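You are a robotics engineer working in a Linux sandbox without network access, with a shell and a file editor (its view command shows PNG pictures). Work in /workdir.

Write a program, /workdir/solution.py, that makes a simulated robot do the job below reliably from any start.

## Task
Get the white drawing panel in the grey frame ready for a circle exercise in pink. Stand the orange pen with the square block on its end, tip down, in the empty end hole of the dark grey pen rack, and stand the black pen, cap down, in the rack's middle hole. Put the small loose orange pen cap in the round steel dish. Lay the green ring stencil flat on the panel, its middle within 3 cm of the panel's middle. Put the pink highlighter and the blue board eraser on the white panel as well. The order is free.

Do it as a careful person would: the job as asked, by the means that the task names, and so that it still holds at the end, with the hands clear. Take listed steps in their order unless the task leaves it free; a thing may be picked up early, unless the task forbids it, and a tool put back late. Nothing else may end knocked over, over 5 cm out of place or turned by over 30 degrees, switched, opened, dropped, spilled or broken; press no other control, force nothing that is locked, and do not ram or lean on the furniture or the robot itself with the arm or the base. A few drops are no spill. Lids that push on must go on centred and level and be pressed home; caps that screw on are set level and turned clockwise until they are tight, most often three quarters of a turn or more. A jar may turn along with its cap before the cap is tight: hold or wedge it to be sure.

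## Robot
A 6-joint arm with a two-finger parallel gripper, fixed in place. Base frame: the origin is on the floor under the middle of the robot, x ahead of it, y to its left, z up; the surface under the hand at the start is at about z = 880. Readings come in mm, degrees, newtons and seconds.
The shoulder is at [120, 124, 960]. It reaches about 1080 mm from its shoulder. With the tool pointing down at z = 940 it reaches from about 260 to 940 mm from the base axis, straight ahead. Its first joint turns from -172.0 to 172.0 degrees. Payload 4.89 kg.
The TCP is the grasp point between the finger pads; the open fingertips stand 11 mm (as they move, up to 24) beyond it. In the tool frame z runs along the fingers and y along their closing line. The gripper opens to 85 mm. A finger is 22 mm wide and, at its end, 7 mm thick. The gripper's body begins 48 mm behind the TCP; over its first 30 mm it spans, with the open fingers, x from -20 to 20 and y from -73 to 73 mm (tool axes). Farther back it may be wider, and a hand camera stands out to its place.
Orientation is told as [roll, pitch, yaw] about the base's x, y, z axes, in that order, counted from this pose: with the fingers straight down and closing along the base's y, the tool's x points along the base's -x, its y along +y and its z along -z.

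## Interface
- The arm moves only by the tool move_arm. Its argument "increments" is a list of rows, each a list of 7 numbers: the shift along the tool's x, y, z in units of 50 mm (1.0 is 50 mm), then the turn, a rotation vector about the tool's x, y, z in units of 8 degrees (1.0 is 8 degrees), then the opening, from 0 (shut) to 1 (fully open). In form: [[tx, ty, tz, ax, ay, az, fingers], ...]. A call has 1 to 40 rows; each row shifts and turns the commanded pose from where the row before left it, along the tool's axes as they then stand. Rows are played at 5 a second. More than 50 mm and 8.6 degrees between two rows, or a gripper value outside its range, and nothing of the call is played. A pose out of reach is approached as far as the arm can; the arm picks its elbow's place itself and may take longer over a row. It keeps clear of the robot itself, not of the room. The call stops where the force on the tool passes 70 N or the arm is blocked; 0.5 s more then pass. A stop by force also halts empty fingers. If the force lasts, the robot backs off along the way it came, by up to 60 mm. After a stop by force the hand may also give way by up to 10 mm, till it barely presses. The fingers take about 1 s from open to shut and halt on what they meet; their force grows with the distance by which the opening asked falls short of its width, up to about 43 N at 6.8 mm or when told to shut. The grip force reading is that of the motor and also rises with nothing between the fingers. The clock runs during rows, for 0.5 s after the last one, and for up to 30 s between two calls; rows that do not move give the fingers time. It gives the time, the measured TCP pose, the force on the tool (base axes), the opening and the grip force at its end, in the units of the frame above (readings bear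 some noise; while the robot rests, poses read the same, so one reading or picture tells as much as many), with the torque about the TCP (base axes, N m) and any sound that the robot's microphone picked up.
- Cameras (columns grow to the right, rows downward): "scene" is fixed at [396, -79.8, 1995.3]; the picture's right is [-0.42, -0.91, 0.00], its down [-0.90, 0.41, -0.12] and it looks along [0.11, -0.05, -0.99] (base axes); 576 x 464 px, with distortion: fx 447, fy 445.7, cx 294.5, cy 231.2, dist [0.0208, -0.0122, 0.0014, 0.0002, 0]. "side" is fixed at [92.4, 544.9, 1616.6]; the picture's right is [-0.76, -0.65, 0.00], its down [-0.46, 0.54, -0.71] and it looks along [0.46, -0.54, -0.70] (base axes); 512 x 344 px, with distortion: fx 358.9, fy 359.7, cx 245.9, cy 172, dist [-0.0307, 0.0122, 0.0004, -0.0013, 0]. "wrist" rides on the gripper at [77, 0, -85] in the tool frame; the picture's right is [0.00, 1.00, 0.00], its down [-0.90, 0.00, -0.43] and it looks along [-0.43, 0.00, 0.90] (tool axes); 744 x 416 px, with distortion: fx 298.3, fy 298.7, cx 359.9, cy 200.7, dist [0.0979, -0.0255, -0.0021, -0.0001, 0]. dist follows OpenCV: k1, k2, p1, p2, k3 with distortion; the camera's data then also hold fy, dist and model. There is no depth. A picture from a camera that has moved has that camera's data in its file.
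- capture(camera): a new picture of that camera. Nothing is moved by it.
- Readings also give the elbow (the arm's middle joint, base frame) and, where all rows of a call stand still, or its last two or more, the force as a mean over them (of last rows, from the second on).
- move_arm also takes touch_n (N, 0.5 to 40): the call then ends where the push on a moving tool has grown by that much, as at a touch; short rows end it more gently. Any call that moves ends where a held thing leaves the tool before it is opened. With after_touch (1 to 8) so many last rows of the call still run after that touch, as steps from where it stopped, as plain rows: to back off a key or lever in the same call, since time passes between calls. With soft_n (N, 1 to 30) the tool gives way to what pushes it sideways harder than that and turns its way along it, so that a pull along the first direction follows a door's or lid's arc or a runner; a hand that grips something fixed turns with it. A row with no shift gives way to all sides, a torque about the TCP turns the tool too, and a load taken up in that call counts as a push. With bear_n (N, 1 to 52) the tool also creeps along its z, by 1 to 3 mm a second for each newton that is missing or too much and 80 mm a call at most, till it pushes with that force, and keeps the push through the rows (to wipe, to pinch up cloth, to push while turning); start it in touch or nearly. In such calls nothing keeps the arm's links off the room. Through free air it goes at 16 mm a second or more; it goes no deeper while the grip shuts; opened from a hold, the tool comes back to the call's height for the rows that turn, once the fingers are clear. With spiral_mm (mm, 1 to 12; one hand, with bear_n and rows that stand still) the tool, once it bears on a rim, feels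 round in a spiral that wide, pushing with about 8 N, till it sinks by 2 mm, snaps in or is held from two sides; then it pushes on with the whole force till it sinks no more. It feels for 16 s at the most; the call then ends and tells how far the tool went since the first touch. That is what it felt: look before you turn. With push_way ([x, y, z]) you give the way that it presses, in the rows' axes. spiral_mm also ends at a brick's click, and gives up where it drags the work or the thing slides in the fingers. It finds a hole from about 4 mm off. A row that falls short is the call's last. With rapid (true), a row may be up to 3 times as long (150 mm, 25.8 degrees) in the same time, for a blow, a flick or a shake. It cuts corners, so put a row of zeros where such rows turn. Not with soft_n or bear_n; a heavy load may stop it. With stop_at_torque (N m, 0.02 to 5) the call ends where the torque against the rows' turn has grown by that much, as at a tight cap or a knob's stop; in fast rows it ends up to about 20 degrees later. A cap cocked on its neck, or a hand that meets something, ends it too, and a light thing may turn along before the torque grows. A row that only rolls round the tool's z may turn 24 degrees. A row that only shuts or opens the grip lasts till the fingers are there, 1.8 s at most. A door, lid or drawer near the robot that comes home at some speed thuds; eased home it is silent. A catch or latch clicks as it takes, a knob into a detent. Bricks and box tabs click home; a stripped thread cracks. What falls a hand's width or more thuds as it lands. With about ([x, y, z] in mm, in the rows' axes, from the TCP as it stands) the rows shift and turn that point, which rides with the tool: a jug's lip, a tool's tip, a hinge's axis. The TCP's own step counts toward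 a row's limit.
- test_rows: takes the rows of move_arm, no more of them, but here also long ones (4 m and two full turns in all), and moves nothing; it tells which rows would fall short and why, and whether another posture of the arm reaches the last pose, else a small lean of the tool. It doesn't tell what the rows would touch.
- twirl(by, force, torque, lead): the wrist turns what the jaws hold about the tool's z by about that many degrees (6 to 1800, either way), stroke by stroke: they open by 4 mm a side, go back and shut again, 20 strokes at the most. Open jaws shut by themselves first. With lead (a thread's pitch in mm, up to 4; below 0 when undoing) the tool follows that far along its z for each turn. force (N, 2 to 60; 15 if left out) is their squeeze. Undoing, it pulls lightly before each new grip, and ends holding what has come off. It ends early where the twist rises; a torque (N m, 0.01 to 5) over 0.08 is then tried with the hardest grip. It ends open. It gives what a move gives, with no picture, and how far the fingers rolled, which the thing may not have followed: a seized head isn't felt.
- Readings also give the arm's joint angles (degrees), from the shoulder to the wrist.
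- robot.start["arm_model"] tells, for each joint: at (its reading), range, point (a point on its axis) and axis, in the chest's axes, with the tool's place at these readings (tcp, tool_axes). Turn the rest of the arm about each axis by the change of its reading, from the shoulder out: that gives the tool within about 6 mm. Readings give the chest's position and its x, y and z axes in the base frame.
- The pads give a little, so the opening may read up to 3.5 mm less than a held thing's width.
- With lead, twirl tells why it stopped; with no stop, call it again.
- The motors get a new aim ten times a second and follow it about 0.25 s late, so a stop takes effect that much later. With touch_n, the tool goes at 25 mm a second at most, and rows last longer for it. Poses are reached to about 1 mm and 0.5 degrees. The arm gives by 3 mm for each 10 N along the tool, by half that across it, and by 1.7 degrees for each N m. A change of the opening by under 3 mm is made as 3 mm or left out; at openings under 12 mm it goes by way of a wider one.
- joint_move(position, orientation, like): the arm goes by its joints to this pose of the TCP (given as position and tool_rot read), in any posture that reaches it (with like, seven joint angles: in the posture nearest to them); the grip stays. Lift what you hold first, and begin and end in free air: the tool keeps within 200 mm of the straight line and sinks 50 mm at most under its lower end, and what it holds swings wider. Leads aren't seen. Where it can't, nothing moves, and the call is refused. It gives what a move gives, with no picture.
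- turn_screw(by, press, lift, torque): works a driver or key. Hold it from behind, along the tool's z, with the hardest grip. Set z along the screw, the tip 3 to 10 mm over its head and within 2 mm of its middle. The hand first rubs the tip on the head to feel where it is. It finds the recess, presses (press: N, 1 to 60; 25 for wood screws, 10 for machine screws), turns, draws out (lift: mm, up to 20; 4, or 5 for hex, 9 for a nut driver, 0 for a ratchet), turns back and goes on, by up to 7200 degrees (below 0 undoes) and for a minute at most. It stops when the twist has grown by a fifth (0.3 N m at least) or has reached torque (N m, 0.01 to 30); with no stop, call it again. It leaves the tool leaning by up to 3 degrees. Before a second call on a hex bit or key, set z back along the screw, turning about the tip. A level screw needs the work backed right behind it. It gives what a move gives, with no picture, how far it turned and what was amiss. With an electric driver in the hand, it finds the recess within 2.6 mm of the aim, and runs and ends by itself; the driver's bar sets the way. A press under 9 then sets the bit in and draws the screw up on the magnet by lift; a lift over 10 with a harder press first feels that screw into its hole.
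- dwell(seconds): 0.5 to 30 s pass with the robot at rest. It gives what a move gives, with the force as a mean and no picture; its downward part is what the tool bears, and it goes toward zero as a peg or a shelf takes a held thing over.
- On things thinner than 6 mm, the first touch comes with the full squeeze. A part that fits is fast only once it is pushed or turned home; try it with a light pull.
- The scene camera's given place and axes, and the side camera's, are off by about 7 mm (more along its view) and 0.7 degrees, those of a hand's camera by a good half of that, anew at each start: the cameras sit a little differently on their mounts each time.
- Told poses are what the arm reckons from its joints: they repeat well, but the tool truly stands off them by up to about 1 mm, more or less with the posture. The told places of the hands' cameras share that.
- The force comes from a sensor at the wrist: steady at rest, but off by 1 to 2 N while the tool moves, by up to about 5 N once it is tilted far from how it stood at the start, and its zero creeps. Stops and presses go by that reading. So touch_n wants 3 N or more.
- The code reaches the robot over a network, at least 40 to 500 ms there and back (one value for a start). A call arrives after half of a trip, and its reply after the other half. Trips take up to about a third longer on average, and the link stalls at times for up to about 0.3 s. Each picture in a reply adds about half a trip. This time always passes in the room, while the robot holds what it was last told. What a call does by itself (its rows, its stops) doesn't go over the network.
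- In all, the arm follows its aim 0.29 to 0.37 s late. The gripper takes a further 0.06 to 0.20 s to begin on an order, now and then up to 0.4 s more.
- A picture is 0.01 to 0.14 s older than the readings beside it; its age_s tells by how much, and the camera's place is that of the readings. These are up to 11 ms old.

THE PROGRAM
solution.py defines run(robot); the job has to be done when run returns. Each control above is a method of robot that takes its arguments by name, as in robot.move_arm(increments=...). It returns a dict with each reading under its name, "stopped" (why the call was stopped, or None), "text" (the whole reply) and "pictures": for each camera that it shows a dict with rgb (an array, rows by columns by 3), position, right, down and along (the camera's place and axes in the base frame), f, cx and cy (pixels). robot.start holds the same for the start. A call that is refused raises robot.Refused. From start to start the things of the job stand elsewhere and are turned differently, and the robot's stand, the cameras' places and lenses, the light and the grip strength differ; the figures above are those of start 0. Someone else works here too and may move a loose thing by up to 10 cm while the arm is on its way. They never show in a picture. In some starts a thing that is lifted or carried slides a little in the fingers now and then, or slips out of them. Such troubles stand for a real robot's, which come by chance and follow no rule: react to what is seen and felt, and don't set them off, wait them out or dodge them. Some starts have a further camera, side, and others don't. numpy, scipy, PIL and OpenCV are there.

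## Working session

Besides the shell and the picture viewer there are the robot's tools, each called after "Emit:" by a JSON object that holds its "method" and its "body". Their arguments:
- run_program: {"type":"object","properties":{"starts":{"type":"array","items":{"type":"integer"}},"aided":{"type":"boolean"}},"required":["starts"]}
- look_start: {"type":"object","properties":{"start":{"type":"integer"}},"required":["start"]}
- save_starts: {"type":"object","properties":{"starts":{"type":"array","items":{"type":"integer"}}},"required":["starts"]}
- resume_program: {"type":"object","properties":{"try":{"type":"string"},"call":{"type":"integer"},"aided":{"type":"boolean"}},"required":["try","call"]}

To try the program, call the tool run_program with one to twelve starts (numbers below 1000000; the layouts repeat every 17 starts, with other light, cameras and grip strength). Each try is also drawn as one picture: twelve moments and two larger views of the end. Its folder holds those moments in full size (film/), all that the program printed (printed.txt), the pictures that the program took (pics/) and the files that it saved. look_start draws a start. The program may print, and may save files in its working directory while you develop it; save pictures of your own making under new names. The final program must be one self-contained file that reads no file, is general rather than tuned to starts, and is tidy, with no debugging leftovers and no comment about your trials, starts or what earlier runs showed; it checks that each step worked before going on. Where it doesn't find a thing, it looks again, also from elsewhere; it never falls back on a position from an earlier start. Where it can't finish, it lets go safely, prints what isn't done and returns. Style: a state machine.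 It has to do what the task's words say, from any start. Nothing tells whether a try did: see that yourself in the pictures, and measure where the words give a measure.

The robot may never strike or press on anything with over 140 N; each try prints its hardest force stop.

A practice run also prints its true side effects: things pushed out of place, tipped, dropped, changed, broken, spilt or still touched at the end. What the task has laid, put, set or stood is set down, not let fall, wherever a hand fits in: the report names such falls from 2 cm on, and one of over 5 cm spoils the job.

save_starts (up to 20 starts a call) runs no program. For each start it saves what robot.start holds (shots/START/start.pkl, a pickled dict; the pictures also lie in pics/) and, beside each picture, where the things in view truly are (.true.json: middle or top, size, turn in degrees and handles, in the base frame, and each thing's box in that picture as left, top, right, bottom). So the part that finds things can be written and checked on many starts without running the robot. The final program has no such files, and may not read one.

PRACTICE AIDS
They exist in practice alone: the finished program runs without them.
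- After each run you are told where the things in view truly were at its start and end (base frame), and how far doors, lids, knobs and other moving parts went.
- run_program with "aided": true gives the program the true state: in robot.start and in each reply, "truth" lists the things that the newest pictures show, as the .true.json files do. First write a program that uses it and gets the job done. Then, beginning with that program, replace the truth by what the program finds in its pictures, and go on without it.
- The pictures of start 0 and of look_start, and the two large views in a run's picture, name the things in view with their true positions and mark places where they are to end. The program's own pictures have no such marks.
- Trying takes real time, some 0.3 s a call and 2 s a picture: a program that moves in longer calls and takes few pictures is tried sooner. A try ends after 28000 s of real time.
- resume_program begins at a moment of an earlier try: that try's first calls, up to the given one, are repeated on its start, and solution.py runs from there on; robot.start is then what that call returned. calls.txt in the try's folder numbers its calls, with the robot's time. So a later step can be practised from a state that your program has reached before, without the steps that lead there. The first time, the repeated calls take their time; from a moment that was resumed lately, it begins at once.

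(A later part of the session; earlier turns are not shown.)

Emit:
{"method": "run_program", "body": {"starts": [12,11,7,135,3], "aided": true}}

```text
start 12: the program ran to its end; ended at 716 s after 287 calls; force stops 0; side effects: none; picture: runs/023_start12/film.png
truly, at the start (base frame, mm): pen middle [809.0, 117.0, 894.0], turned 107.0 degrees; pen rack first hole top [540.0, -216.0, 886.0], turned -90.0 degrees; worn pen middle [432.0, -72.0, 886.0], turned -90.0 degrees; pen cap middle [540.0, 19.0, 893.0], turned -90.0 degrees; steel parts dish middle [412.0, 252.0, 901.0], turned -122.0 degrees; circle stencil middle [443.0, -485.0, 881.0], turned 44.0 degrees; white drawing panel top [798.0, 24.0, 885.0], turned -90.0 degrees; highlighter middle [703.0, -372.0, 888.0], turned 14.0 degrees; board eraser middle [883.0, -311.0, 894.0], turned 65.0 degrees; pen middle [540.0, -258.0, 961.0], turned -86.0 degrees; pen middle [540.0, -342.0, 961.0], turned -88.0 degrees; pen middle [540.0, -384.0, 961.0], turned -93.0 degrees; pen rack middle [540.0, -300.0, 914.0], turned -90.0 degrees; pen cap middle [369.0, -73.0, 885.0], turned -90.0 degrees; main switch middle [356.0, -270.0, 785.0], turned to 90.0 degrees (shut 0.0, open 90.0)
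truly, at the end (base frame, mm): pen middle [543.0, -218.0, 954.0], turned 90.0 degrees; pen rack first hole top [540.0, -216.0, 886.0], turned -90.0 degrees; worn pen middle [539.0, -299.0, 961.0], turned -71.0 degrees; pen cap middle [412.0, 249.0, 907.0], turned -60.0 degrees; steel parts dish middle [412.0, 252.0, 901.0], turned -122.0 degrees; circle stencil middle [801.0, 22.0, 886.0], turned 111.0 degrees; white drawing panel top [798.0, 24.0, 885.0], turned -90.0 degrees; highlighter middle [797.0, -66.0, 893.0], turned 1.0 degrees; board eraser middle [800.0, 103.0, 899.0], turned 1.0 degrees; white drawing panel middle [798.0, 18.0, 884.0], turned -90.0 degrees; drawing frame middle [800.0, 25.0, 883.0], turned -90.0 degrees; wavy front clamp lever middle [690.0, 215.0, 894.0], turned to -0.0 degrees (shut 0.0, open 90.0); wavy contour stand middle [719.0, 246.0, 1019.0], turned -135.0 degrees; wavy rear clamp lever middle [740.0, 265.0, 894.0], turned to -0.0 degrees (shut 0.0, open 90.0); spiral front clamp lever middle [790.0, 265.0, 894.0], turned to -0.0 degrees (shut 0.0, open 90.0); spiral contour stand middle [819.0, 296.0, 1029.0], turned -135.0 degrees
truly, parts that move: main switch turns from 0 (shut) to 90 (open) degrees: 90 at the start, 90 to 90 on the way, 90 at the end; wavy front clamp lever turns from 0 (shut) to 90 (open) degrees: -0 at the start, -0 to -0 on the way, -0 at the end; wavy rear clamp lever turns from 0 (shut) to 90 (open) degrees: -0 at the start, -0 to -0 on the way, -0 at the end; spiral front clamp lever turns from 0 (shut) to 90 (open) degrees: -0 at the start, -0 to -0 on the way, -0 at the end; pen drawer slides from 0 (shut) to 400 (open) mm: 0 at the start, 0 to 0 on the way, 0 at the end; spiral rear clamp lever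 turns from 0 (shut) to 90 (open) degrees: -0 at the start, -0 to -0 on the way, -0 at the end; emergency stop slides from 0 (shut) to 8 (open) mm: 0 at the start, 0 to 0 on the way, 0 at the end
EXP ring [-115, 5] ok {'ring': 2} 36
ring CARRY it is not in the fingers
EXP ring [-111, 0] ok {'ring': 4} 96
EXP ring [-80, 0] ok {'ring': 1} 5
EXP ring [-112, -160] ok {'ring': 1} 6

start 11: the program ran to its end; ended at 1686 s after 671 calls; force stops 0; side effects: none; picture: runs/023_start11/film.png
truly, at the start (base frame, mm): pen middle [809.0, 217.0, 894.0], turned 107.0 degrees; pen rack first hole top [540.0, -116.0, 886.0], turned -90.0 degrees; worn pen middle [432.0, 28.0, 886.0], turned -90.0 degrees; pen rack third hole top [540.0, -200.0, 886.0], turned -90.0 degrees; pen cap middle [540.0, 119.0, 893.0], turned -90.0 degrees; steel parts dish middle [500.0, 366.0, 901.0], turned -57.0 degrees; circle stencil middle [477.0, -601.0, 881.0], turned -70.0 degrees; white drawing panel top [798.0, 124.0, 885.0], turned -90.0 degrees; highlighter middle [700.0, -247.0, 888.0], turned -149.0 degrees; board eraser middle [917.0, -334.0, 894.0], turned 107.0 degrees; pen cap middle [369.0, 27.0, 885.0], turned -90.0 degrees; wavy front clamp lever middle [691.0, 315.0, 894.0], turned to -0.0 degrees (shut 0.0, open 90.0); wavy contour stand middle [719.0, 346.0, 1019.0], turned -135.0 degrees; pen middle [540.0, -158.0, 961.0], turned -86.0 degrees
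truly, at the end (base frame, mm): pen middle [809.0, 216.0, 894.0], turned 107.0 degrees; pen rack first hole top [540.0, -116.0, 886.0], turned -90.0 degrees; worn pen middle [539.0, -200.0, 961.0], turned -71.0 degrees; pen cap middle [499.0, 361.0, 907.0], turned -90.0 degrees; steel parts dish middle [500.0, 366.0, 901.0], turned -57.0 degrees; circle stencil middle [803.0, 116.0, 886.0], turned -55.0 degrees; white drawing panel top [798.0, 124.0, 885.0], turned -90.0 degrees; highlighter middle [700.0, -247.0, 888.0], turned -149.0 degrees; board eraser middle [802.0, 39.0, 899.0], turned 179.0 degrees; white drawing panel middle [798.0, 117.0, 884.0], turned -90.0 degrees; drawing frame middle [799.0, 125.0, 883.0], turned -90.0 degrees; wavy front clamp lever middle [691.0, 315.0, 894.0], turned to -0.0 degrees (shut 0.0, open 90.0); wavy contour stand middle [719.0, 346.0, 1019.0], turned -135.0 degrees; pen middle [540.0, -158.0, 961.0], turned -86.0 degrees; wavy rear clamp lever middle [741.0, 365.0, 894.0], turned to -0.0 degrees (shut 0.0, open 90.0); spiral front clamp lever middle [791.0, 365.0, 894.0], turned to -0.0 degrees (shut 0.0, open 90.0)
truly, parts that move: wavy front clamp lever turns from 0 (shut) to 90 (open) degrees: -0 at the start, -0 to -0 on the way, -0 at the end; wavy rear clamp lever turns from 0 (shut) to 90 (open) degrees: -0 at the start, -0 to -0 on the way, -0 at the end; emergency stop slides from 0 (shut) to 8 (open) mm: 0 at the start, 0 to 0 on the way, 0 at the end; main switch turns from 0 (shut) to 90 (open) degrees: 90 at the start, 90 to 90 on the way, 90 at the end; spiral front clamp lever turns from 0 (shut) to 90 (open) degrees: -0 at the start, -0 to -0 on the way, -0 at the end; spiral rear clamp lever turns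 from 0 (shut) to 90 (open) degrees: -0 at the start, -0 to -0 on the way, -0 at the end; reset button slides from 0 (shut) to 4 (open) mm: -0 at the start, -0 to -0 on the way, -0 at the end; light knob turns from 0 (shut) to 90 (open) degrees: 90 at the start, 90 to 90 on the way, 90 at the end
orange pen, approach: the rack is not to be seen
orange pen, approach: the rack is not to be seen
orange pen, approach: the rack is not to be seen
highlighter: there is no clear way to move it now
ring, carry: it is not in the fingers
ring, carry: it is not in the fingers
ring, carry: it is not in the fingers
ring, carry: it is not in the fingers
ring, carry: it is not in the fingers
ring, carry: it is not in the fingers
ring, carry: it is not in the fingers
ring, carry: it is not in the fingers
ring, carry: it is not in the fingers
ring, carry: it is not in the fingers
ring, carry: it is not in the fingers
ring, carry: it is not in the fingers
highlighter: there is no clear way to move it now
NOT done: stand the orange pen in the rack's end hole
NOT done: put the highlighter on the panel
NOT done: lay the ring stencil in the middle of the panel
ring CARRY it is not in the fingers
ring CARRY it is not in the fingers
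ring CARRY it is not in the fingers
EXP ring [-120, 5] ok {'ring': 6} 167
EXP ring [-50, -165] ok {'ring': 1} 5
EXP ring [-100, -165] ok {'ring': 1} 5

start 7: the program ran to its end; ended at 1290 s after 462 calls; force stops 0; side effects: none; picture: runs/023_start7/film.png
truly, at the start (base frame, mm): pen middle [655.0, -419.0, 894.0], turned 62.0 degrees; pen rack first hole top [229.0, -464.0, 886.0], turned -135.0 degrees; worn pen middle [254.0, -285.0, 886.0], turned -135.0 degrees; pen rack third hole top [170.0, -523.0, 886.0], turned -135.0 degrees; pen cap middle [396.0, -297.0, 893.0], turned -135.0 degrees; steel parts dish middle [358.0, -167.0, 901.0], turned -118.0 degrees; circle stencil middle [28.0, -608.0, 881.0], turned -136.0 degrees; white drawing panel top [581.0, -476.0, 885.0], turned -135.0 degrees; highlighter middle [304.0, -790.0, 888.0], turned -155.0 degrees; board eraser middle [273.0, -607.0, 894.0], turned 23.0 degrees; pen middle [199.0, -494.0, 961.0], turned -131.0 degrees; pen middle [140.0, -553.0, 961.0], turned -133.0 degrees; pen rack middle [170.0, -523.0, 914.0], turned -135.0 degrees; pen middle [110.0, -583.0, 961.0], turned -138.0 degrees; pen cap middle [210.0, -242.0, 885.0], turned -135.0 degrees; white drawing panel middle [577.0, -481.0, 884.0], turned -135.0 degrees
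truly, at the end (base frame, mm): pen middle [230.0, -467.0, 954.0], turned 15.0 degrees; pen rack first hole top [229.0, -464.0, 886.0], turned -135.0 degrees; worn pen middle [169.0, -523.0, 961.0], turned 61.0 degrees; pen rack third hole top [170.0, -523.0, 886.0], turned -135.0 degrees; pen cap middle [358.0, -166.0, 907.0], turned -120.0 degrees; steel parts dish middle [358.0, -167.0, 901.0], turned -118.0 degrees; circle stencil middle [732.0, -602.0, 881.0], turned 16.0 degrees; white drawing panel top [581.0, -476.0, 885.0], turned -135.0 degrees; highlighter middle [516.0, -536.0, 893.0], turned -45.0 degrees; board eraser middle [640.0, -419.0, 899.0], turned -45.0 degrees; wavy contour stand middle [682.0, -263.0, 1019.0], turned -180.0 degrees; wavy front clamp lever middle [641.0, -265.0, 894.0], turned to -0.0 degrees (shut 0.0, open 90.0); wavy rear clamp lever middle [711.0, -265.0, 894.0], turned to -0.0 degrees (shut 0.0, open 90.0); spiral contour stand middle [788.0, -299.0, 1029.0], turned -180.0 degrees
truly, parts that move: wavy front clamp lever turns from 0 (shut) to 90 (open) degrees: -0 at the start, -0 to -0 on the way, -0 at the end; wavy rear clamp lever turns from 0 (shut) to 90 (open) degrees: -0 at the start, -0 to -0 on the way, -0 at the end; main switch turns from 0 (shut) to 90 (open) degrees: 90 at the start, 90 to 90 on the way, 90 at the end; spiral front clamp lever turns from 0 (shut) to 90 (open) degrees: -0 at the start, -0 to -0 on the way, -0 at the end; pen drawer slides from 0 (shut) to 400 (open) mm: 0 at the start, 0 to 0 on the way, 0 at the end; spiral rear clamp lever turns from 0 (shut) to 90 (open) degrees: -0 at the start, -0 to -0 on the way, -0 at the end; wand switch slides from 0 (shut) to 8 (open) mm: 0 at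 the start, 0 to 0 on the way, 0 at the end; magazine front clamp lever turns from 0 (shut) to 90 (open) degrees: -0 at the start, -0 to -0 on the way, -0 at the end
cap, carry: test slip
black pen, carry: test slip
orange pen, carry: test slip
eraser, reach: the fingers met something on their way down
eraser, carry: test slip
highlighter, carry: test slip
ring, grasp: stopped in row 3: the held thing left the tool; the commanded pose is now the measured one
ring, carry: it is not in the fingers
ring, carry: it is not in the fingers
ring, carry: it is not in the fingers
NOT done: lay the ring stencil in the middle of the panel

start 135: the program ran to its end; ended at 741 s after 235 calls; force stops 0; side effects: none; picture: runs/023_start135/film.png
truly, at the start (base frame, mm): pen middle [759.0, 167.0, 894.0], turned 107.0 degrees; pen rack first hole top [490.0, -166.0, 886.0], turned -90.0 degrees; worn pen middle [382.0, -22.0, 886.0], turned -90.0 degrees; pen rack third hole top [490.0, -250.0, 886.0], turned -90.0 degrees; pen cap middle [490.0, 69.0, 893.0], turned -90.0 degrees; steel parts dish middle [371.0, 341.0, 901.0], turned 166.0 degrees; circle stencil middle [394.0, -523.0, 881.0], turned -57.0 degrees; white drawing panel top [748.0, 74.0, 885.0], turned -90.0 degrees; highlighter middle [763.0, -132.0, 888.0], turned -180.0 degrees; board eraser middle [857.0, -372.0, 894.0], turned 100.0 degrees; white drawing panel middle [748.0, 68.0, 884.0], turned -90.0 degrees; drawing frame middle [750.0, 75.0, 883.0], turned -90.0 degrees; pen middle [490.0, -208.0, 961.0], turned -86.0 degrees; wavy front clamp lever middle [640.0, 265.0, 894.0], turned to -0.0 degrees (shut 0.0, open 90.0); wavy contour stand middle [669.0, 296.0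, 1019.0], turned -135.0 degrees; pen rack middle [490.0, -250.0, 914.0], turned -90.0 degrees
truly, at the end (base frame, mm): pen middle [487.0, -165.0, 954.0], turned 88.0 degrees; pen rack first hole top [490.0, -166.0, 886.0], turned -90.0 degrees; worn pen middle [659.0, -116.0, 886.0], turned -83.0 degrees; pen rack third hole top [490.0, -250.0, 886.0], turned -90.0 degrees; pen cap middle [373.0, 339.0, 900.0], turned 0.0 degrees; steel parts dish middle [371.0, 341.0, 901.0], turned 166.0 degrees; circle stencil middle [753.0, 72.0, 886.0], turned 2.0 degrees; white drawing panel top [748.0, 74.0, 885.0], turned -90.0 degrees; highlighter middle [752.0, -16.0, 893.0], turned 180.0 degrees; board eraser middle [753.0, 165.0, 899.0], turned 179.0 degrees; pen middle [490.0, -208.0, 961.0], turned -86.0 degrees; pen cap middle [597.0, -124.0, 886.0], turned -83.0 degrees; pen middle [490.0, -292.0, 961.0], turned -88.0 degrees; pen rack middle [490.0, -250.0, 914.0], turned -90.0 degrees; white drawing panel middle [748.0, 67.0, 884.0], turned -90.0 degrees; drawing frame middle [750.0, 75.0, 883.0], turned -90.0 degrees
truly, parts that move: wavy front clamp lever turns from 0 (shut) to 90 (open) degrees: -0 at the start, -0 to -0 on the way, -0 at the end; wavy rear clamp lever turns from 0 (shut) to 90 (open) degrees: -0 at the start, -0 to -0 on the way, -0 at the end; main switch turns from 0 (shut) to 90 (open) degrees: 90 at the start, 90 to 90 on the way, 90 at the end; spiral front clamp lever turns from 0 (shut) to 90 (open) degrees: -0 at the start, -0 to -0 on the way, -0 at the end; pen drawer slides from 0 (shut) to 400 (open) mm: 0 at the start, 0 to 0 on the way, 0 at the end; light knob turns from 0 (shut) to 90 (open) degrees: 90 at the start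, 90 to 90 on the way, 90 at the end; spiral rear clamp lever turns from 0 (shut) to 90 (open) degrees: -0 at the start, -0 to -0 on the way, -0 at the end; wand switch slides from 0 (shut) to 8 (open) mm: 0 at the start, 0 to 0 on the way, 0 at the end
cap, carry: test slip
black pen, carry: test slip
black pen, find: the black pen is not to be seen
black pen, find: the black pen is not to be seen
black pen, find: the black pen is not to be seen
orange pen, carry: test slip
NOT done: stand the black pen in the rack's middle hole

start 3: the program ran to its end; ended at 908 s after 341 calls; force stops 0; side effects: none; picture: runs/023_start3/film.png
truly, at the start (base frame, mm): pen middle [759.0, 167.0, 894.0], turned 107.0 degrees; pen rack first hole top [490.0, -166.0, 886.0], turned -90.0 degrees; worn pen middle [382.0, -22.0, 886.0], turned -90.0 degrees; pen cap middle [490.0, 69.0, 893.0], turned -90.0 degrees; steel parts dish middle [465.0, 423.0, 901.0], turned -31.0 degrees; circle stencil middle [395.0, -512.0, 881.0], turned -57.0 degrees; white drawing panel top [748.0, 74.0, 885.0], turned -90.0 degrees; highlighter middle [660.0, -239.0, 888.0], turned 177.0 degrees; board eraser middle [822.0, -196.0, 894.0], turned -47.0 degrees; wavy contour stand middle [669.0, 296.0, 1019.0], turned -135.0 degrees; wavy front clamp lever middle [640.0, 265.0, 894.0], turned to -0.0 degrees (shut 0.0, open 90.0); white drawing panel middle [748.0, 68.0, 884.0], turned -90.0 degrees; pen middle [490.0, -208.0, 961.0], turned -86.0 degrees; drawing frame middle [750.0, 75.0, 883.0], turned -90.0 degrees; pen cap middle [319.0, -23.0, 885.0], turned -90.0 degrees; wavy rear clamp lever middle [690.0, 315.0, 894.0], turned to -0.0 degrees (shut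 0.0, open 90.0)
truly, at the end (base frame, mm): pen middle [493.0, -166.0, 954.0], turned 90.0 degrees; pen rack first hole top [490.0, -166.0, 886.0], turned -90.0 degrees; worn pen middle [612.0, -272.0, 886.0], turned -150.0 degrees; pen cap middle [463.0, 422.0, 907.0], turned -75.0 degrees; steel parts dish middle [465.0, 423.0, 901.0], turned -31.0 degrees; circle stencil middle [750.0, 75.0, 886.0], turned -15.0 degrees; white drawing panel top [748.0, 74.0, 885.0], turned -90.0 degrees; highlighter middle [751.0, -15.0, 893.0], turned 179.0 degrees; board eraser middle [751.0, 165.0, 899.0], turned -1.0 degrees; pen middle [490.0, -208.0, 961.0], turned -86.0 degrees; pen middle [490.0, -292.0, 961.0], turned -88.0 degrees; pen rack middle [490.0, -250.0, 914.0], turned -90.0 degrees; pen cap middle [580.0, -219.0, 886.0], turned -150.0 degrees; white drawing panel middle [748.0, 68.0, 884.0], turned -90.0 degrees; drawing frame middle [750.0, 75.0, 883.0], turned -90.0 degrees; pen middle [490.0, -334.0, 961.0], turned -93.0 degrees
truly, parts that move: wavy front clamp lever turns from 0 (shut) to 90 (open) degrees: -0 at the start, -0 to -0 on the way, -0 at the end; wavy rear clamp lever turns from 0 (shut) to 90 (open) degrees: -0 at the start, -0 to -0 on the way, -0 at the end; main switch turns from 0 (shut) to 90 (open) degrees: 90 at the start, 90 to 90 on the way, 90 at the end; light knob turns from 0 (shut) to 90 (open) degrees: 90 at the start, 90 to 90 on the way, 90 at the end; spiral front clamp lever turns from 0 (shut) to 90 (open) degrees: -0 at the start, -0 to -0 on the way, -0 at the end; reset button slides from 0 (shut) to 4 (open) mm: -0 at the start, -0 to -0 on the way, -0 at the end; pen drawer slides from 0 (shut) to 400 (open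) mm: 0 at the start, 0 to 0 on the way, 0 at the end; spiral rear clamp lever turns from 0 (shut) to 90 (open) degrees: -0 at the start, -0 to -0 on the way, -0 at the end
black pen, carry: test slip
black pen, find: the black pen is not to be seen
black pen, find: the black pen is not to be seen
black pen, find: the black pen is not to be seen
orange pen, carry: test slip
ring, carry: it is not in the fingers
ring, carry: it is not in the fingers
ring, carry: it is not in the fingers
ring, carry: it is not in the fingers
ring, carry: it is not in the fingers
NOT done: stand the black pen in the rack's middle hole
```

```bash
cd /workdir && cat lg.sh; cat src/z_debug.py; grep -n "rack\|PRINT" runs/023_start11/log.txt | head -80
```

```text
#!/bin/bash
# lg.sh run name  -> the part of the log about one thing
awk -v n="$2" '/^[A-Z_]+ /&&!/^PRINT/{on=index($0,n)>0} on' runs/$1/log.txt | sed -e 's/stopped in row \([0-9]*\): the force.*/TOUCH/' -e 's/; the commanded pose.*//' -e 's/\.0\([],]\)/\1/g' -e 's/array//g' -e 's/np.float64//g' -e 's/^ *//' | cut -c1-190


# ---- debugging wrapper (not part of the final program)
import time as _time, builtins as _b
_LOG = open("log.txt", "w")
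_T = {"truth": [], "job": None, "n": 0}
np.set_printoptions(precision=1, suppress=True, linewidth=200)
def _log(*a):
    _LOG.write(" ".join(map(str, a)) + "\n"); _LOG.flush()
def print(*a):
    _log("PRINT", *a)
    if not str(a[0]).startswith("done"): _b.print(*a)
def _wrap(owner, name, after):
    old = getattr(owner, name) if not isinstance(owner, dict) else owner[name]
    def new(*a, **k):
        t = _time.process_time()
        try: r = old(*a, **k)
        except Setback as e:
            after(e, _time.process_time() - t, *a, **k); raise
        after(r, _time.process_time() - t, *a, **k); return r
    if isinstance(owner, dict): owner[name] = new
    else: setattr(owner, name, new)
def _play(r, t, arm, steps, **o):
    d = arm.reading
    _log(f"    mv t={d['time']} n={len(steps)} {'touch ' if o else ''}{d['position']} {d['tool_rot']} F{d['contact_force']} o={d['opening']}/{arm.asked:.0f} g={d['grasp_force']}", d["stopped"] or "", d.get("sound", "") or "")
_wrap(Arm, "play", _play)
def _look(r, t, arm, camera="wrist", **k):
    _T["truth"] = arm.reading.get("truth", []); _T["n"] += 1; r.n = _T["n"]
    _log(f"   PIC {_T['n']} {camera} t={arm.reading['time']}")
_wrap(Arm, "look", _look)
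_N = {"eraser": "board eraser", "ring": "circle stencil", "highlighter": "highlighter", "dish": "steel parts dish", "black pen": "worn pen", "rack": "pen rack", "orange pen": "pen", "cap": "pen cap", "panel": "drawing frame"}
def _err(name, pose):
    at = pose((4, 0, 0)) if name == "black pen" else pose.at
    c = [np.array(t["centre"]) - at for t in _T["truth"] if t["name"] == _N[name] and "centre" in t]
    return f"true-est {min(c, key=length)}" if c else ""
def _search(r, t, bench, view, name, middle, radius):
    _log(f"     search {name} r={radius:.0f} {t:.1f}s", [(round(float(s.fit), 2), s.pose.at.round().tolist(), round(s.pose.yaw)) for s in r[:3]], _err(name, r[0].pose) if r else "")
_wrap(Bench, "search", _search)
_wrap(globals(), "calibrate_mount", lambda r, t, *a: _log("   calib", r and (r[0].at, turn_vector(r[0].axes) * 10, r[1]), f"{t:.1f}s"))
def _held(r, t, view, model, tool, held):
    if isinstance(r, Exception): return
    tip = -model.half[0] * X
    _log("   held: tip moved (world)", (tool @ r)(tip) - (tool @ held)(tip), "turn", turn_vector(held.axes.T @ r.axes), "fit", np.array(outline_fit(view, model, tool @ r, 3)) * 100, _err(_T["job"].name, tool @ r), f"{t:.1f}s")
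_wrap(globals(), "fit_held", _held)
_wrap(globals(), "fit_hole", lambda r, t, view, hole: _log("   hole", r, "" if isinstance(r, Exception) else (r - hole, round(outline_fit(view, HOLE, Pose(r, np.eye(3)), 3)[0], 2))))
_wrap(globals(), "fit_standing", lambda r, t, *a: _log("   standing", r and r.axes[:, 0] * 100))
_wrap(Planner, "transfer", lambda r, t, *a, **k: _log(f"   plan {t:.1f}s", "" if not r or isinstance(r, Exception) else (r[0].tool.at, r[0].tool.axes[:, 2] * 100, r[0].gap, "goal", r[1].goal.at, len(r[1].way[0]))))
for _s in State:
    if _s is not State.DONE:
        def _mk(n, old):
            def new(job):
                _T["job"] = job; _log(n.upper(), job.name); return old(job)
            return new
        setattr(Job, _s.name.lower(), _mk(_s.name, getattr(Job, _s.name.lower())))
_wrap(globals(), "fit_outline", lambda r, t, view, model, place, *a, **k: _log("   ring held fit", round(r.fit, 2), r.pose.at - place(np.zeros(2)).at) if "holding" in place.__qualname__ else None)
5:     search rack r=850 1.5s [(0.8, [542.0, -205.0, 880.0], 90), (0.8, [542.0, -205.0, 880.0], 90)] 
31:     search rack r=224 0.6s [(0.59, [537.0, -203.0, 881.0], 93)] true-est [ 3.3  3.1 33.5]
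34:     search rack r=266 1.0s [] 
38:     search rack r=850 1.7s [(0.8, [542.0, -205.0, 881.0], 90), (0.8, [542.0, -205.0, 881.0], 90)] 
41:     search rack r=224 1.0s [(0.6, [537.0, -204.0, 881.0], 93)] true-est [ 3.1  3.9 33.5]
90:     search rack r=224 1.0s [(0.6, [537.0, -204.0, 881.0], 92)] true-est [ 3.4  3.7 33.5]
158:     search rack r=224 1.1s [(0.59, [537.0, -203.0, 881.0], 92)] true-est [ 3.4  3.5 33.5]
161:     search rack r=266 0.9s [] 
165:     search rack r=850 1.8s [(0.82, [542.0, -205.0, 881.0], 90), (0.82, [542.0, -205.0, 881.0], 90)] 
168:     search rack r=224 1.1s [(0.6, [537.0, -203.0, 881.0], 93)] true-est [ 3.2  3.1 33.5]
171:     search rack r=224 0.9s [(0.6, [537.0, -204.0, 881.0], 93)] true-est [ 3.1  3.6 33.5]
174:     search rack r=322 1.0s [] 
177:     search rack r=322 0.8s [(0.61, [538.0, -198.0, 881.0], 92)] true-est [ 2.4 -2.4 33.5]
180:     search rack r=266 1.1s [(0.55, [535.0, -197.0, 881.0], 91)] true-est [ 5.2 -3.1 33.5]
183:     search rack r=322 1.2s [(0.71, [533.0, -207.0, 881.0], 92)] true-est [ 6.6  7.2 33.5]
186:     search rack r=266 0.9s [] 
189:     search rack r=322 0.8s [] 
192:     search rack r=322 0.7s [] 
193:PRINT orange pen, approach: the rack is not to be seen
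202:     search rack r=224 1.0s [(0.59, [536.0, -204.0, 881.0], 93)] true-est [ 4.   3.8 33.5]
205:     search rack r=266 1.0s [] 
209:     search rack r=850 1.6s [(0.82, [542.0, -205.0, 881.0], 90), (0.82, [542.0, -205.0, 881.0], 90)] 
212:     search rack r=224 0.9s [(0.6, [537.0, -203.0, 881.0], 92)] true-est [ 3.4  3.5 33.5]
215:     search rack r=224 0.9s [(0.6, [536.0, -203.0, 881.0], 93)] true-est [ 3.6  3.4 33.5]
218:     search rack r=322 0.8s [] 
221:     search rack r=322 0.9s [(0.6, [537.0, -198.0, 881.0], 92)] true-est [ 2.7 -2.2 33.5]
224:     search rack r=322 1.0s [(0.73, [534.0, -207.0, 881.0], 92)] true-est [ 6.4  7.  33.5]
227:     search rack r=266 1.0s [] 
230:     search rack r=322 1.0s [] 
233:     search rack r=322 1.2s [] 
234:PRINT orange pen, approach: the rack is not to be seen
243:     search rack r=224 1.2s [(0.6, [536.0, -204.0, 881.0], 92)] true-est [ 3.7  3.6 33.5]
246:     search rack r=266 0.9s [] 
250:     search rack r=850 1.7s [(0.82, [542.0, -205.0, 881.0], 90), (0.82, [542.0, -205.0, 881.0], 90)] 
253:     search rack r=224 0.9s [(0.6, [537.0, -203.0, 881.0], 93)] true-est [ 3.4  3.2 33.5]
256:     search rack r=224 0.9s [(0.59, [537.0, -203.0, 881.0], 93)] true-est [ 3.4  3.1 33.5]
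259:     search rack r=322 0.9s [] 
262:     search rack r=322 0.9s [(0.6, [537.0, -198.0, 881.0], 92)] true-est [ 2.5 -2.2 33.5]
265:     search rack r=322 1.0s [(0.72, [534.0, -207.0, 881.0], 92)] true-est [ 6.2  6.8 33.5]
268:     search rack r=266 1.0s [(0.57, [534.0, -197.0, 881.0], 91)] true-est [ 6.2 -2.8 33.5]
271:     search rack r=322 0.9s [] 
274:     search rack r=322 0.9s [] 
275:PRINT orange pen, approach: the rack is not to be seen
315:PRINT highlighter: there is no clear way to move it now
341:PRINT ring, carry: it is not in the fingers
383:PRINT ring, carry: it is not in the fingers
425:PRINT ring, carry: it is not in the fingers
486:PRINT ring, carry: it is not in the fingers
528:PRINT ring, carry: it is not in the fingers
570:PRINT ring, carry: it is not in the fingers
631:PRINT ring, carry: it is not in the fingers
673:PRINT ring, carry: it is not in the fingers
715:PRINT ring, carry: it is not in the fingers
776:PRINT ring, carry: it is not in the fingers
818:PRINT ring, carry: it is not in the fingers
859:PRINT ring, carry: it is not in the fingers
906:PRINT highlighter: there is no clear way to move it now
911:PRINT done: put the orange pen cap in the dish
912:PRINT done: stand the black pen in the rack's middle hole
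913:PRINT NOT done: stand the orange pen in the rack's end hole
914:PRINT done: put the eraser on the panel
915:PRINT NOT done: put the highlighter on the panel
916:PRINT NOT done: lay the ring stencil in the middle of the panel
960:PRINT ring CARRY it is not in the fingers
994:PRINT ring CARRY it is not in the fingers
1028:PRINT ring CARRY it is not in the fingers
```

```bash
cd /workdir && cat src/c_vision.py src/d_cell.py
```

```text
# --------------------------------------------------------------------------
# Pictures
# --------------------------------------------------------------------------

# Hue, hue tolerance and half of the usual saturation, in the plane log(R/G), log(B/G).
COLOURS = {
    "green": (-163.0, 16.0, 0.22),
    "blue": (122.0, 16.0, 0.22),
    "pink": (21.0, 11.0, 0.17),
    "orange": (-60.0, 11.0, 0.36),
    "vermilion": (-24.0, 9.0, 0.28),
    "beige": (-65.0, 22.0, 0.10),
}


def finger_reach(opening):
    """How far the fingertips stand beyond the TCP."""
    return float(np.interp(opening, [0, 20, 30, 44, 60, 72, 85], [24.4, 24.4, 23.7, 22.0, 19.1, 15.8, 11.1]))


def fingertips(opening):
    """The outer corners of the fingertips, in the tool's frame."""
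    return box((-11, 11), (-opening / 2 - 7, opening / 2 + 7), (finger_reach(opening),))


class View:
    """One picture with its camera."""

    def __init__(self, picture):
        self.rgb = np.asarray(picture["rgb"], np.float32)
        axes = np.column_stack([picture["right"], picture["down"], picture["along"]])
        self.told = Pose(np.array(picture["position"], float), Rotation.from_matrix(axes).as_matrix())
        self.camera = self.told
        self.focal = np.array([picture["f"], picture.get("fy", picture["f"])], float)
        self.middle = np.array([picture["cx"], picture["cy"]], float)
        self.dist = np.array(picture.get("dist", np.zeros(5)), float)
        self.open = np.ones(self.rgb.shape[:2], np.float32)
        self.maps = {}

    def project(self, points):
        seen = self.camera.inverse()(points)
        depth = np.maximum(seen[..., 2], 1.0)
        x, y = (np.clip(seen[..., i] / depth, -1.6, 1.6) for i in (0, 1))
        k1, k2, p1, p2, k3 = self.dist
        r2 = np.minimum(x * x + y * y, 2.4)
        radial = 1 + r2 * (k1 + r2 * (k2 + r2 * k3))
        bent = [x * radial + 2 * p1 * x * y + p2 * (r2 + 2 * x * x),
                y * radial + 2 * p2 * x * y + p1 * (r2 + 2 * y * y)]
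        return np.stack(bent, axis=-1) * self.focal + self.middle

    def pixel_size(self, point):
        return max(float(self.camera.inverse()(point)[2]), 30.0) / self.focal[0]

    def hide_fingers(self, tool, opening):
        """Marks the part of a wrist picture that the gripper fills."""
        tip, inner = finger_reach(opening) + 2, opening / 2 - 1
        for side in (-1, 1):
            pad = box((-13, 13), side * np.array([inner, inner + 14]), (tip - 36, tip))
            links = np.vstack([box((-16, 16), side * np.array([inner - 2, inner + 26]), (tip - 32,)),
                               box((-20, 20), side * np.array([8, 78]), (-50,))])
            for points in (pad, links):
                outline = cv2.convexHull(self.project(tool(points)).astype(np.int32))
                cv2.fillConvexPoly(self.open, outline, 0.0)

    def sample(self, image, pixels):
        return map_coordinates(image, [pixels[..., 1], pixels[..., 0]], order=1, mode="constant")

    def top_view(self, image, places):
        pixels = self.project(places).astype(np.float32)
        return cv2.remap(image, pixels[..., 0], pixels[..., 1], cv2.INTER_LINEAR)

    @cached_property
    def plain(self):
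        """The pixels that are neither dark nor burnt out; most of them are grey."""
        brightest = self.rgb.max(axis=2)
        return (brightest > 70) & (brightest < 245) | (brightest == np.median(brightest).round())

    @cached_property
    def chroma(self):
        logs = np.log(cv2.GaussianBlur(self.rgb, (0, 0), 0.6) + 12.0)
        chroma = logs[..., [0, 2]] - logs[..., [1]]
        return chroma - np.median(chroma[self.plain], axis=0)

    @cached_property
    def light(self):
        logs = np.log(cv2.GaussianBlur(self.rgb.mean(axis=2), (0, 0), 0.6) + 12.0)
        return logs - np.median(logs[self.plain])

    def looks(self, look):
        """A map that is higher, by about 1, where the picture has this look."""
        if look not in self.maps:
            self.maps[look] = self._look_map(look).astype(np.float32)
        return self.maps[look]

    def _look_map(self, look):
        red, blue = self.chroma[..., 0], self.chroma[..., 1]
        strength = np.hypot(red, blue)
        grey = ramp(strength, 0.35, 0.2)
        if look in COLOURS:
            hue, tolerance, half = COLOURS[look]
            off = np.abs(wrap(np.degrees(np.arctan2(blue, red)) - hue))
            found = ramp(strength, 0.6 * half, 1.4 * half) * ramp(off, 1.6 * tolerance, tolerance)
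            return found * ramp(strength, 0.6, 0.4) if look == "beige" else found
        if look == "white":
            tint = cv2.GaussianBlur(0.5 * red + 0.85 * blue, (0, 0), 1.0)
            return np.clip(tint / 0.045, -1.2, 1.4) * grey
        if look == "slim":
            height = max(self.camera.at[2] - BENCH_HEIGHT, 100.0)
            size = 2 * int(14.0 * self.focal[0] / height) + 3
            kernel = cv2.getStructuringElement(cv2.MORPH_ELLIPSE, (size, size))
            return ramp(cv2.morphologyEx(self.light, cv2.MORPH_BLACKHAT, kernel), 0.12, 0.6) * grey
        if look == "dark":
            return ramp(self.light, -0.25, -0.65)
        if look == "black":
            return -self.light / 0.5
        return np.clip(-self.light / 0.25, -1.0, 2.0)


def outline_fit(view, model, pose, reach):
    """How well the picture changes across the model's outline: 1 is a full step all round.

    Gives the mean over the whole outline, and the share of the outline that is in view.
    """
    steps = np.array([0.35, 0.7, 1.0]) * max(reach / view.pixel_size(pose.at), 1.5)
    lengthwise = view.project(pose(X)) - view.project(pose.at)
    lengthwise /= length(lengthwise) + 1e-9
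    gain = total = seen = 0.0
    for part in model.parts:
        corners = cv2.convexHull(view.project(pose(part.points)).astype(np.float32))[:, 0].astype(float)
        sides = np.roll(corners, -1, axis=0) - corners
        spans = np.linalg.norm(sides, axis=1) + 1e-9
        reached = np.cumsum(spans)
        along = (np.arange(160) + 0.5) / 160 * reached[-1]
        side = np.searchsorted(reached, along)
        way = sides[side] / spans[side, None]
        points = corners[side] + way * (along - reached[side] + spans[side])[:, None]
        normals = way[:, ::-1] * (1.0, -1.0)
        outward = steps[:, None, None] * normals
        image = view.looks(part.look)
        step = (view.sample(image, points - outward) - view.sample(image, points + outward)).mean(axis=0)
        step = np.abs(step) if part.look == "edge" else np.sign(part.weight) * step
        visible = view.sample(view.open, points - outward[-1]) * view.sample(view.open, points + outward[-1])
        weights = abs(part.weight) * reached[-1] * (1 + model.ends * (normals @ lengthwise) ** 2)
        gain += weights @ (1.25 * np.tanh(step / 0.9) * visible)
        seen += weights @ visible
        total += weights.sum()
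    return gain / total, seen / total


def fit_outline(view, model, place, scales, stiffness=0.0):
    """Fits place(change) to the picture; scales are the changes that move it by about 1 mm."""
    scales = np.array(scales, float)

    def misfit(change, reach):
        return stiffness * np.sum(change ** 2) - outline_fit(view, model, place(change * scales), reach)[0]

    change = np.zeros(len(scales))
    for reach in (2.0 * model.detail, model.detail):
        simplex = np.vstack([change, change + 0.8 * reach * np.eye(len(scales))])
        options = {"initial_simplex": simplex, "xatol": 0.05, "fatol": 1e-3, "maxfev": 80 * len(scales)}
        change = minimize(misfit, change, args=(reach,), method="Nelder-Mead", options=options).x
    pose = place(change * scales)
    fit, seen = outline_fit(view, model, pose, model.detail)
    return Sighting(model, pose, fit / max(seen, 0.7))


def fit_held(view, model, tool, held):
    """A pen's pose in the fingers, between which it may have slid and turned."""
    hinge = held.inverse().at[0] * X

    def place(change):
        slide, pivot, aside, skew = change
        turned = Pose(hinge + aside * Y, turn(Z, skew) @ turn(Y, pivot))
        return tool @ held @ turned @ Pose(slide * X - hinge, np.eye(3))

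    def fit_near(start):
        found = fit_outline(view, model, lambda change: place(change + start), (1.0, 1.5, 0.5, 0.3), 1e-4)
        return found.fit - 0.002 * np.abs(start).sum(), found.pose

    starts = sorted(itertools.product(range(-21, 22, 3), range(-45, 16, 3), [0], [0]),
                    key=lambda start: -outline_fit(view, model, place(start), 3.5)[0])
    fit, pose = max(map(fit_near, [(0, 0, 0, 0), *starts[:3]]), key=lambda found: found[0])
    if fit < 0.3:
        raise Setback("the pen is not seen in the fingers")
    return tool.inverse() @ pose


def fit_hole(view, hole):
    """The middle of a hole's mouth, from a place near by."""
    found = fit_outline(view, HOLE, lambda change: Pose(hole + (*change, 0.0), np.eye(3)), (1.0, 1.0))
    if found.fit < HOLE.least_fit:
        raise Setback("the hole is not where it was")
    return found.pose.at


def fit_standing(view, model, hole):
    """The pose of a pen that stands in this hole, or None."""
    mouth = HOLE_DEPTH - model.half[0]
    parts = [Part(part.look, np.maximum(part.points, (mouth + 12, -99, -99)), part.weight) for part in model.parts]

    def place(change):
        axes = turn((*change[:2], 0.0), 1.0) @ turn(Z, bearing(hole - view.camera.at)) @ turn(Y, -90)
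        return Pose(hole + (*change[2:], 0.0), axes) @ Pose(-mouth * X, np.eye(3))

    visible = Model(parts, model.half, [], 0.0, detail=4.0)
    found = fit_outline(view, visible, place, (1.0, 1.0, 0.5, 0.5), stiffness=2e-4)
    return found.pose if found.fit > 0.4 else None


def template(model, look, yaw, step):
    """The model's parts of one look from above: positive on them, negative around them."""
    margin = 2.5 * model.detail
    half = int((length(model.half[:2]) + margin) / step) + 2
    filled = np.zeros((2 * half + 1, 2 * half + 1), np.uint8)
    for part in model.parts:
        if part.look == look:
            corners = ((part.points @ turn(Z, yaw).T)[:, :2] / step + half) * 16
            cv2.fillConvexPoly(filled, cv2.convexHull(corners.astype(np.int32)), int(part.weight > 0), shift=4)
    around = (cv2.distanceTransform(1 - filled, cv2.DIST_L2, 3) * step <= margin) & (filled == 0)
    return (filled / filled.sum() - around / around.sum()).astype(np.float32)


def likely_places(view, model, middle, radius, height, allowed, count):
    """The places (x, y, yaw) where the model, seen from above, matches best."""
    step = max(model.detail * 0.7, radius / 300.0)
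    offsets = np.arange(-radius - model.half[0], radius + model.half[0], step)
    xs, ys = np.meshgrid(middle[0] + offsets, middle[1] + offsets)
    places = np.stack([xs, ys, np.full_like(xs, height)], axis=-1)
    looks = sorted({part.look for part in model.parts})
    tops = {look: view.top_view(view.looks(look) * view.open, places) for look in looks}
    if any(np.ptp(top) < 0.3 for top in tops.values()):
        return []
    turn_step = np.clip(1.2 * np.degrees(model.detail * 2 / max(model.half[:2])), 4.0, 30.0)
    yaws = np.arange(0.0, model.period, turn_step) if model.period else [0.0]
    best, best_yaw = np.full(xs.shape, -np.inf), np.zeros(xs.shape)
    for yaw in yaws:
        match = np.mean([cv2.filter2D(tops[look], -1, template(model, look, yaw, step),
                                      borderType=cv2.BORDER_CONSTANT) for look in looks], axis=0)
        best_yaw[match > best] = yaw
        best = np.maximum(best, match)
    best[(view.top_view(view.open, places) < 0.5) | ~allowed(places)] = -np.inf
    found = []
    while len(found) < count and best.max() > 0.15:
        peak = np.unravel_index(best.argmax(), best.shape)
        found.append((xs[peak], ys[peak], best_yaw[peak]))
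        best[np.hypot(xs - xs[peak], ys - ys[peak]) < max(0.6 * max(model.half[:2]), 20.0)] = -np.inf
    return found


def calibrate_mount(views, middle):
    """Finds how the wrist camera truly sits, from marks on the bench seen in several views.

    Gives the correction in the camera's own axes and the height of the bench, or None.
    """
    offsets = np.arange(-260.0, 260.0)
    xs, ys = np.meshgrid(middle[0] + offsets, middle[1] + offsets)
    places = np.stack([xs, ys, np.full_like(xs, middle[2])], axis=-1)
    patch, roam = 11, 15
    tops = [cv2.GaussianBlur(view.top_view(view.light, places), (0, 0), 1.0) for view in views]
    room = np.ones((2 * (patch + roam) + 1,) * 2, np.uint8)
    clear = [cv2.erode((view.top_view(view.open, places) > 0.99).astype(np.uint8), room, borderValue=0)
             for view in views]
    pairs = []
    for first, second in itertools.combinations(range(len(views)), 2):
        marks = cv2.goodFeaturesToTrack(tops[first], 80, 0.02, 18, mask=clear[first] & clear[second],
                                        blockSize=9)
        for u, v in [] if marks is None else marks[:, 0].astype(int):
            window = patch + roam
            match = cv2.matchTemplate(tops[second][v - window:v + window + 1, u - window:u + window + 1],
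                                      tops[first][v - patch:v + patch + 1, u - patch:u + patch + 1],
                                      cv2.TM_CCOEFF_NORMED)
            _, peak, _, (i, j) = cv2.minMaxLoc(match)
            if peak > 0.85 and 0 < i < 2 * roam and 0 < j < 2 * roam:
                fine = [(a - c) / (2 * (a - 2 * b + c) - 1e-9)
                        for a, b, c in (match[j, i - 1:i + 2], match[j - 1:j + 2, i])]
                moved = places[v, u] + (i - roam + fine[0], j - roam + fine[1], 0.0)
                pairs.append([(views[k].told, views[k].camera.inverse()(point))
                              for k, point in ((first, places[v, u]), (second, moved))])
    if len(pairs) < 40:
        return None
    origins = np.array([[told.at for told, _ in pair] for pair in pairs])
    axes = np.array([[told.axes for told, _ in pair] for pair in pairs])
    rays = np.array([[ray for _, ray in pair] for pair in pairs])

    def gaps(values):
        starts = origins + axes @ values[:3]
        ways = np.einsum("pkij,pkj->pki", axes @ turn(values[3:6], 1.0), rays)
        hits = starts + ways * ((middle[2] + values[6] - starts[..., 2]) / ways[..., 2])[..., None]
        return (hits[:, 0] - hits[:, 1])[:, :2]

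    def residuals(values):
        return np.concatenate([gaps(values).ravel(), values / [4, 4, 6, 0.4, 0.4, 0.4, 6]])

    values = np.zeros(7)
    for tolerance in (4.0, 1.5, 0.7):
        values = least_squares(residuals, values, loss="cauchy", f_scale=tolerance).x
    if np.sum(np.linalg.norm(gaps(values), axis=1) < 1.5) < 30:
        return None
    return Pose(values[:3], turn(values[3:6], 1.0)), middle[2] + values[6]


# --------------------------------------------------------------------------
# The bench and what is on it
# --------------------------------------------------------------------------

# The bench and what is bolted to it, from the middle of the drawing frame (x away from
# the bench's front edge).  Fixtures: x, y, yaw, half length, half width, bottom, top.
WORK_AREA = np.array([(-450.0, 330.0), (-795.0, 445.0)])
FIXTURES = [
    (-79, 222, 45, 62, 24, 0, 285),      # wire stands
    (21, 272, 45, 62, 24, 0, 305),
    (-160, 425, 0, 26, 26, 0, 1200),     # posts
    (-160, -775, 0, 26, 26, 0, 1200),
    (-151, 401, 0, 50, 50, 290, 520),    # guard switch
    (400, 425, 0, 560, 16, 0, 1200),     # side walls
    (400, -775, 0, 560, 16, 0, 1200),
    (400, 270, 0, 150, 45, 0, 260),      # ramp
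    (115, -700, 0, 52, 72, 0, 45),       # tray
    (25, -675, 0, 25, 110, 0, 28),       # wand
]


def obstacle(middle, yaw, half, bottom, top, corner=0.0, wall=0.0):
    """An upright prism with round corners; with a wall it is hollow."""
    return [*middle[:2], np.cos(np.radians(yaw)), np.sin(np.radians(yaw)), *half[:2], bottom, top, corner, wall]


def distances(points, obstacles, widen=0.0):
    """From each point to the nearest obstacle, these being widened sideways."""
    x, y, cos, sin, half_x, half_y, bottom, top, corner, wall = np.array(obstacles, float).T
    dx, dy, z = points[..., 0, None] - x, points[..., 1, None] - y, points[..., 2, None]
    u = np.abs(dx * cos + dy * sin) - half_x + corner
    v = np.abs(dy * cos - dx * sin) - half_y + corner
    flat = np.hypot(np.maximum(u, 0), np.maximum(v, 0)) + np.minimum(np.maximum(u, v), 0) - corner
    flat = np.where(wall > 0, np.abs(flat + wall / 2) - wall / 2, flat) - widen
    steep = np.maximum(bottom - z, z - top)
    apart = np.hypot(np.maximum(flat, 0), np.maximum(steep, 0)) + np.minimum(np.maximum(flat, steep), 0)
    return apart.min(axis=-1)


class Bench:
    """Where things were last seen."""

    def __init__(self):
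        self.height = BENCH_HEIGHT
        self.seen = {}

    def pose(self, name):
        return self.seen[name].pose

    def note(self, name, sighting):
        """Keeps the panel's x pointing away from the robot, and the rack's as it was."""
        pose = sighting.pose
        if name == "panel":
            ahead = pose.at * (1, 1, 0)
        elif name == "rack" and name in self.seen:
            ahead = self.pose(name).axes[:, 0]
        else:
            ahead = pose.axes[:, 0]
        if pose.axes[:, 0] @ ahead < 0:
            sighting.pose = Pose(pose.at, turn(Z, 180) @ pose.axes)
        self.seen[name] = sighting

    def covers(self, points, margin=0.0):
        if "panel" not in self.seen:
            return np.ones(np.shape(points)[:-1], bool)
        local = self.pose("panel").inverse()(points)[..., :2]
        return np.all((local > WORK_AREA[:, 0] + margin) & (local < WORK_AREA[:, 1] - margin), axis=-1)

    def surface(self, points):
        """The height of what a small thing would rest on at these points."""
        heights = np.zeros(np.shape(points)[:-1])
        if "panel" in self.seen:
            local = np.abs(self.pose("panel").inverse()(points)[..., :2])
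            heights[np.all(local < FRAME_HALF, axis=-1)] = FRAME_TOP
            heights[np.all(local < PANEL_HALF, axis=-1)] = PANEL_TOP
        if "dish" in self.seen:
            heights[np.linalg.norm((points - self.pose("dish").at)[..., :2], axis=-1) < DISH_FLOOR_RADIUS] = DISH_FLOOR
        return self.height + heights

    def resting(self, model, x, y, yaw):
        """The pose of a thing that rests at this place; over an edge it leans."""
        pose = Pose(np.array([x, y, self.height]), turn(Z, yaw))
        if not model.underside:
            return pose
        if not model.period:
            rim = disc(model.half[0], 0.0)
            heights = self.surface(pose.at + rim)
            if np.ptp(heights) > 0:
                pose = Pose(pose.at, turn(Z, bearing((heights - heights.mean()) @ rim)))
        along, depth = np.vstack([np.linspace((start, depth), (end, depth), 24)
                                  for start, end, depth in model.underside]).T
        heights = self.surface(pose(np.outer(along, X))) + depth
        back, front = along < 0, along > 0
        slopes = (heights[front] - heights[back, None]) / (along[front] - along[back, None])
        middles = heights[back, None] - slopes * along[back, None]
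        lean = np.degrees(np.arctan(slopes.flat[middles.argmax()]))
        return Pose(pose.at, pose.axes @ turn(Y, -lean)).at_height(middles.max())

    def hole(self, index):
        """The mouth of a hole of the rack; 0 is the middle one, 2 the end one that is empty at first."""
        return self.pose("rack")((index * HOLE_PITCH, 0.0, RACK_TOP))

    def obstacles(self, without=()):
        floor = self.height
        found = [obstacle(SHOULDER, 0, (BASE_RADIUS, BASE_RADIUS), 0, SHOULDER[2] + 110, BASE_RADIUS)]
        for name, sighting in self.seen.items():
            pose, half = sighting.pose, sighting.model.half
            if name in without:
                continue
            if name == "panel":
                found.append(obstacle(pose.at, pose.yaw, FRAME_HALF, floor - 50, floor + FRAME_TOP,
                                      wall=FRAME_HALF[0] - PANEL_HALF[0]))
                found += [obstacle(pose((x, y, 0)), pose.yaw + yaw, size, floor + bottom - 50, floor + top)
                          for x, y, yaw, *size, bottom, top in FIXTURES]
            elif name == "rack":
                found.append(obstacle(pose.at, pose.yaw, RACK_HALF, floor - 50, floor + RACK_TOP))
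                radius = PEN_RADIUS + 3
                found += [obstacle(self.hole(index), 0, (radius, radius), floor, floor + PEN_TOP, radius)
                          for index in (-2, -1, 1)]
            elif name == "dish":
                found.append(obstacle(pose.at, 0, (DISH_RADIUS + 3,) * 2, floor - 50, floor + DISH_TOP,
                                      DISH_RADIUS + 3, DISH_RADIUS + 3 - DISH_FLOOR_RADIUS))
            else:
                flat = Pose(pose.at, turn(Z, pose.yaw))
                size = np.abs(flat.inverse()(pose(box(*[(-h, h) for h in half])))).max(axis=0)
                corner = 0.0 if sighting.model.period else min(size[:2])
                found.append(obstacle(pose.at, pose.yaw, size, floor - 50, pose.at[2] + size[2], corner))
        return found

    def refit(self, view, model, x, y, yaw):
        """Fits a resting thing to a picture, from a place near by."""
        def place(change):
            shift = turn(Z, yaw) @ (change[0], change[1], 0.0)
            return self.resting(model, x + shift[0], y + shift[1], yaw + sum(change[2:]))

        scales = [1.0, 1.0] + [np.degrees(1.5 / max(model.half[:2]))] * bool(model.period)
        return fit_outline(view, model, place, scales)

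    def search(self, view, name, middle, radius):
        """All that looks like the thing within this radius, the best first."""
        found = []
        for rank, model in enumerate(MODELS[name]):
            height = self.height + (model.underside[0][2] if model.underside else 0.6 * model.half[2])
            for place in likely_places(view, model, middle, radius, height, self.covers, 3):
                sighting = self.refit(view, model, *place)
                sighting.fit -= 0.04 * rank
                if sighting.fit > model.least_fit:
                    found.append(sighting)
        return sorted(found, key=lambda sighting: -sighting.fit)

    def notice(self, view, name, middle, radius):
        """Notes the thing if a close view shows it clearly."""
        found = self.search(view, name, middle, radius)
        if not found or found[0].fit < found[0].model.least_fit + 0.1:
            return False
        self.note(name, found[0])
        return True

    def refresh(self, view, besides):
        """Notes where the other loose things in a close view now are."""
        for name, sighting in list(self.seen.items()):
            pose, model = sighting.pose, sighting.model
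            if name in (besides, "panel") or is_upright(pose) or view.pixel_size(pose.at) > 1.5:
                continue
            fit, in_view = outline_fit(view, model, pose, model.detail)
            if in_view > 0.95 and fit < model.least_fit:
                self.notice(view, name, pose.at, 130.0)

    def orient_rack(self, view):
        """Turns the rack's x toward the end hole that is empty, and so black in its middle."""
        light = [view.sample(view.light, view.project(self.hole(index) + disc(3.0, 0.0))).mean()
                 for index in (-2, 2)]
        if light[0] < light[1]:
            self.seen["rack"].pose = self.pose("rack") @ Pose(np.zeros(3), turn(Z, 180))

    def in_place(self, name):
        pose, on_panel = self.pose(name), self.pose("panel").inverse()
        if name.endswith("pen"):
            return is_upright(pose)
        if name == "cap":
            return "dish" in self.seen and length((pose.at - self.pose("dish").at)[:2]) < DISH_FLOOR_RADIUS - 4
        if name == "ring":
            return length(on_panel(pose.at)[:2]) < 21.0
        edges = on_panel(pose(hull(self.seen[name].model)))[:, :2]
        return (np.all(np.abs(edges) < PANEL_HALF + 1) and np.all(np.abs(edges.mean(axis=0)) < PANEL_HALF - 16)
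                and np.linalg.norm(edges, axis=1).min() > RING_OUTER + 14)
```

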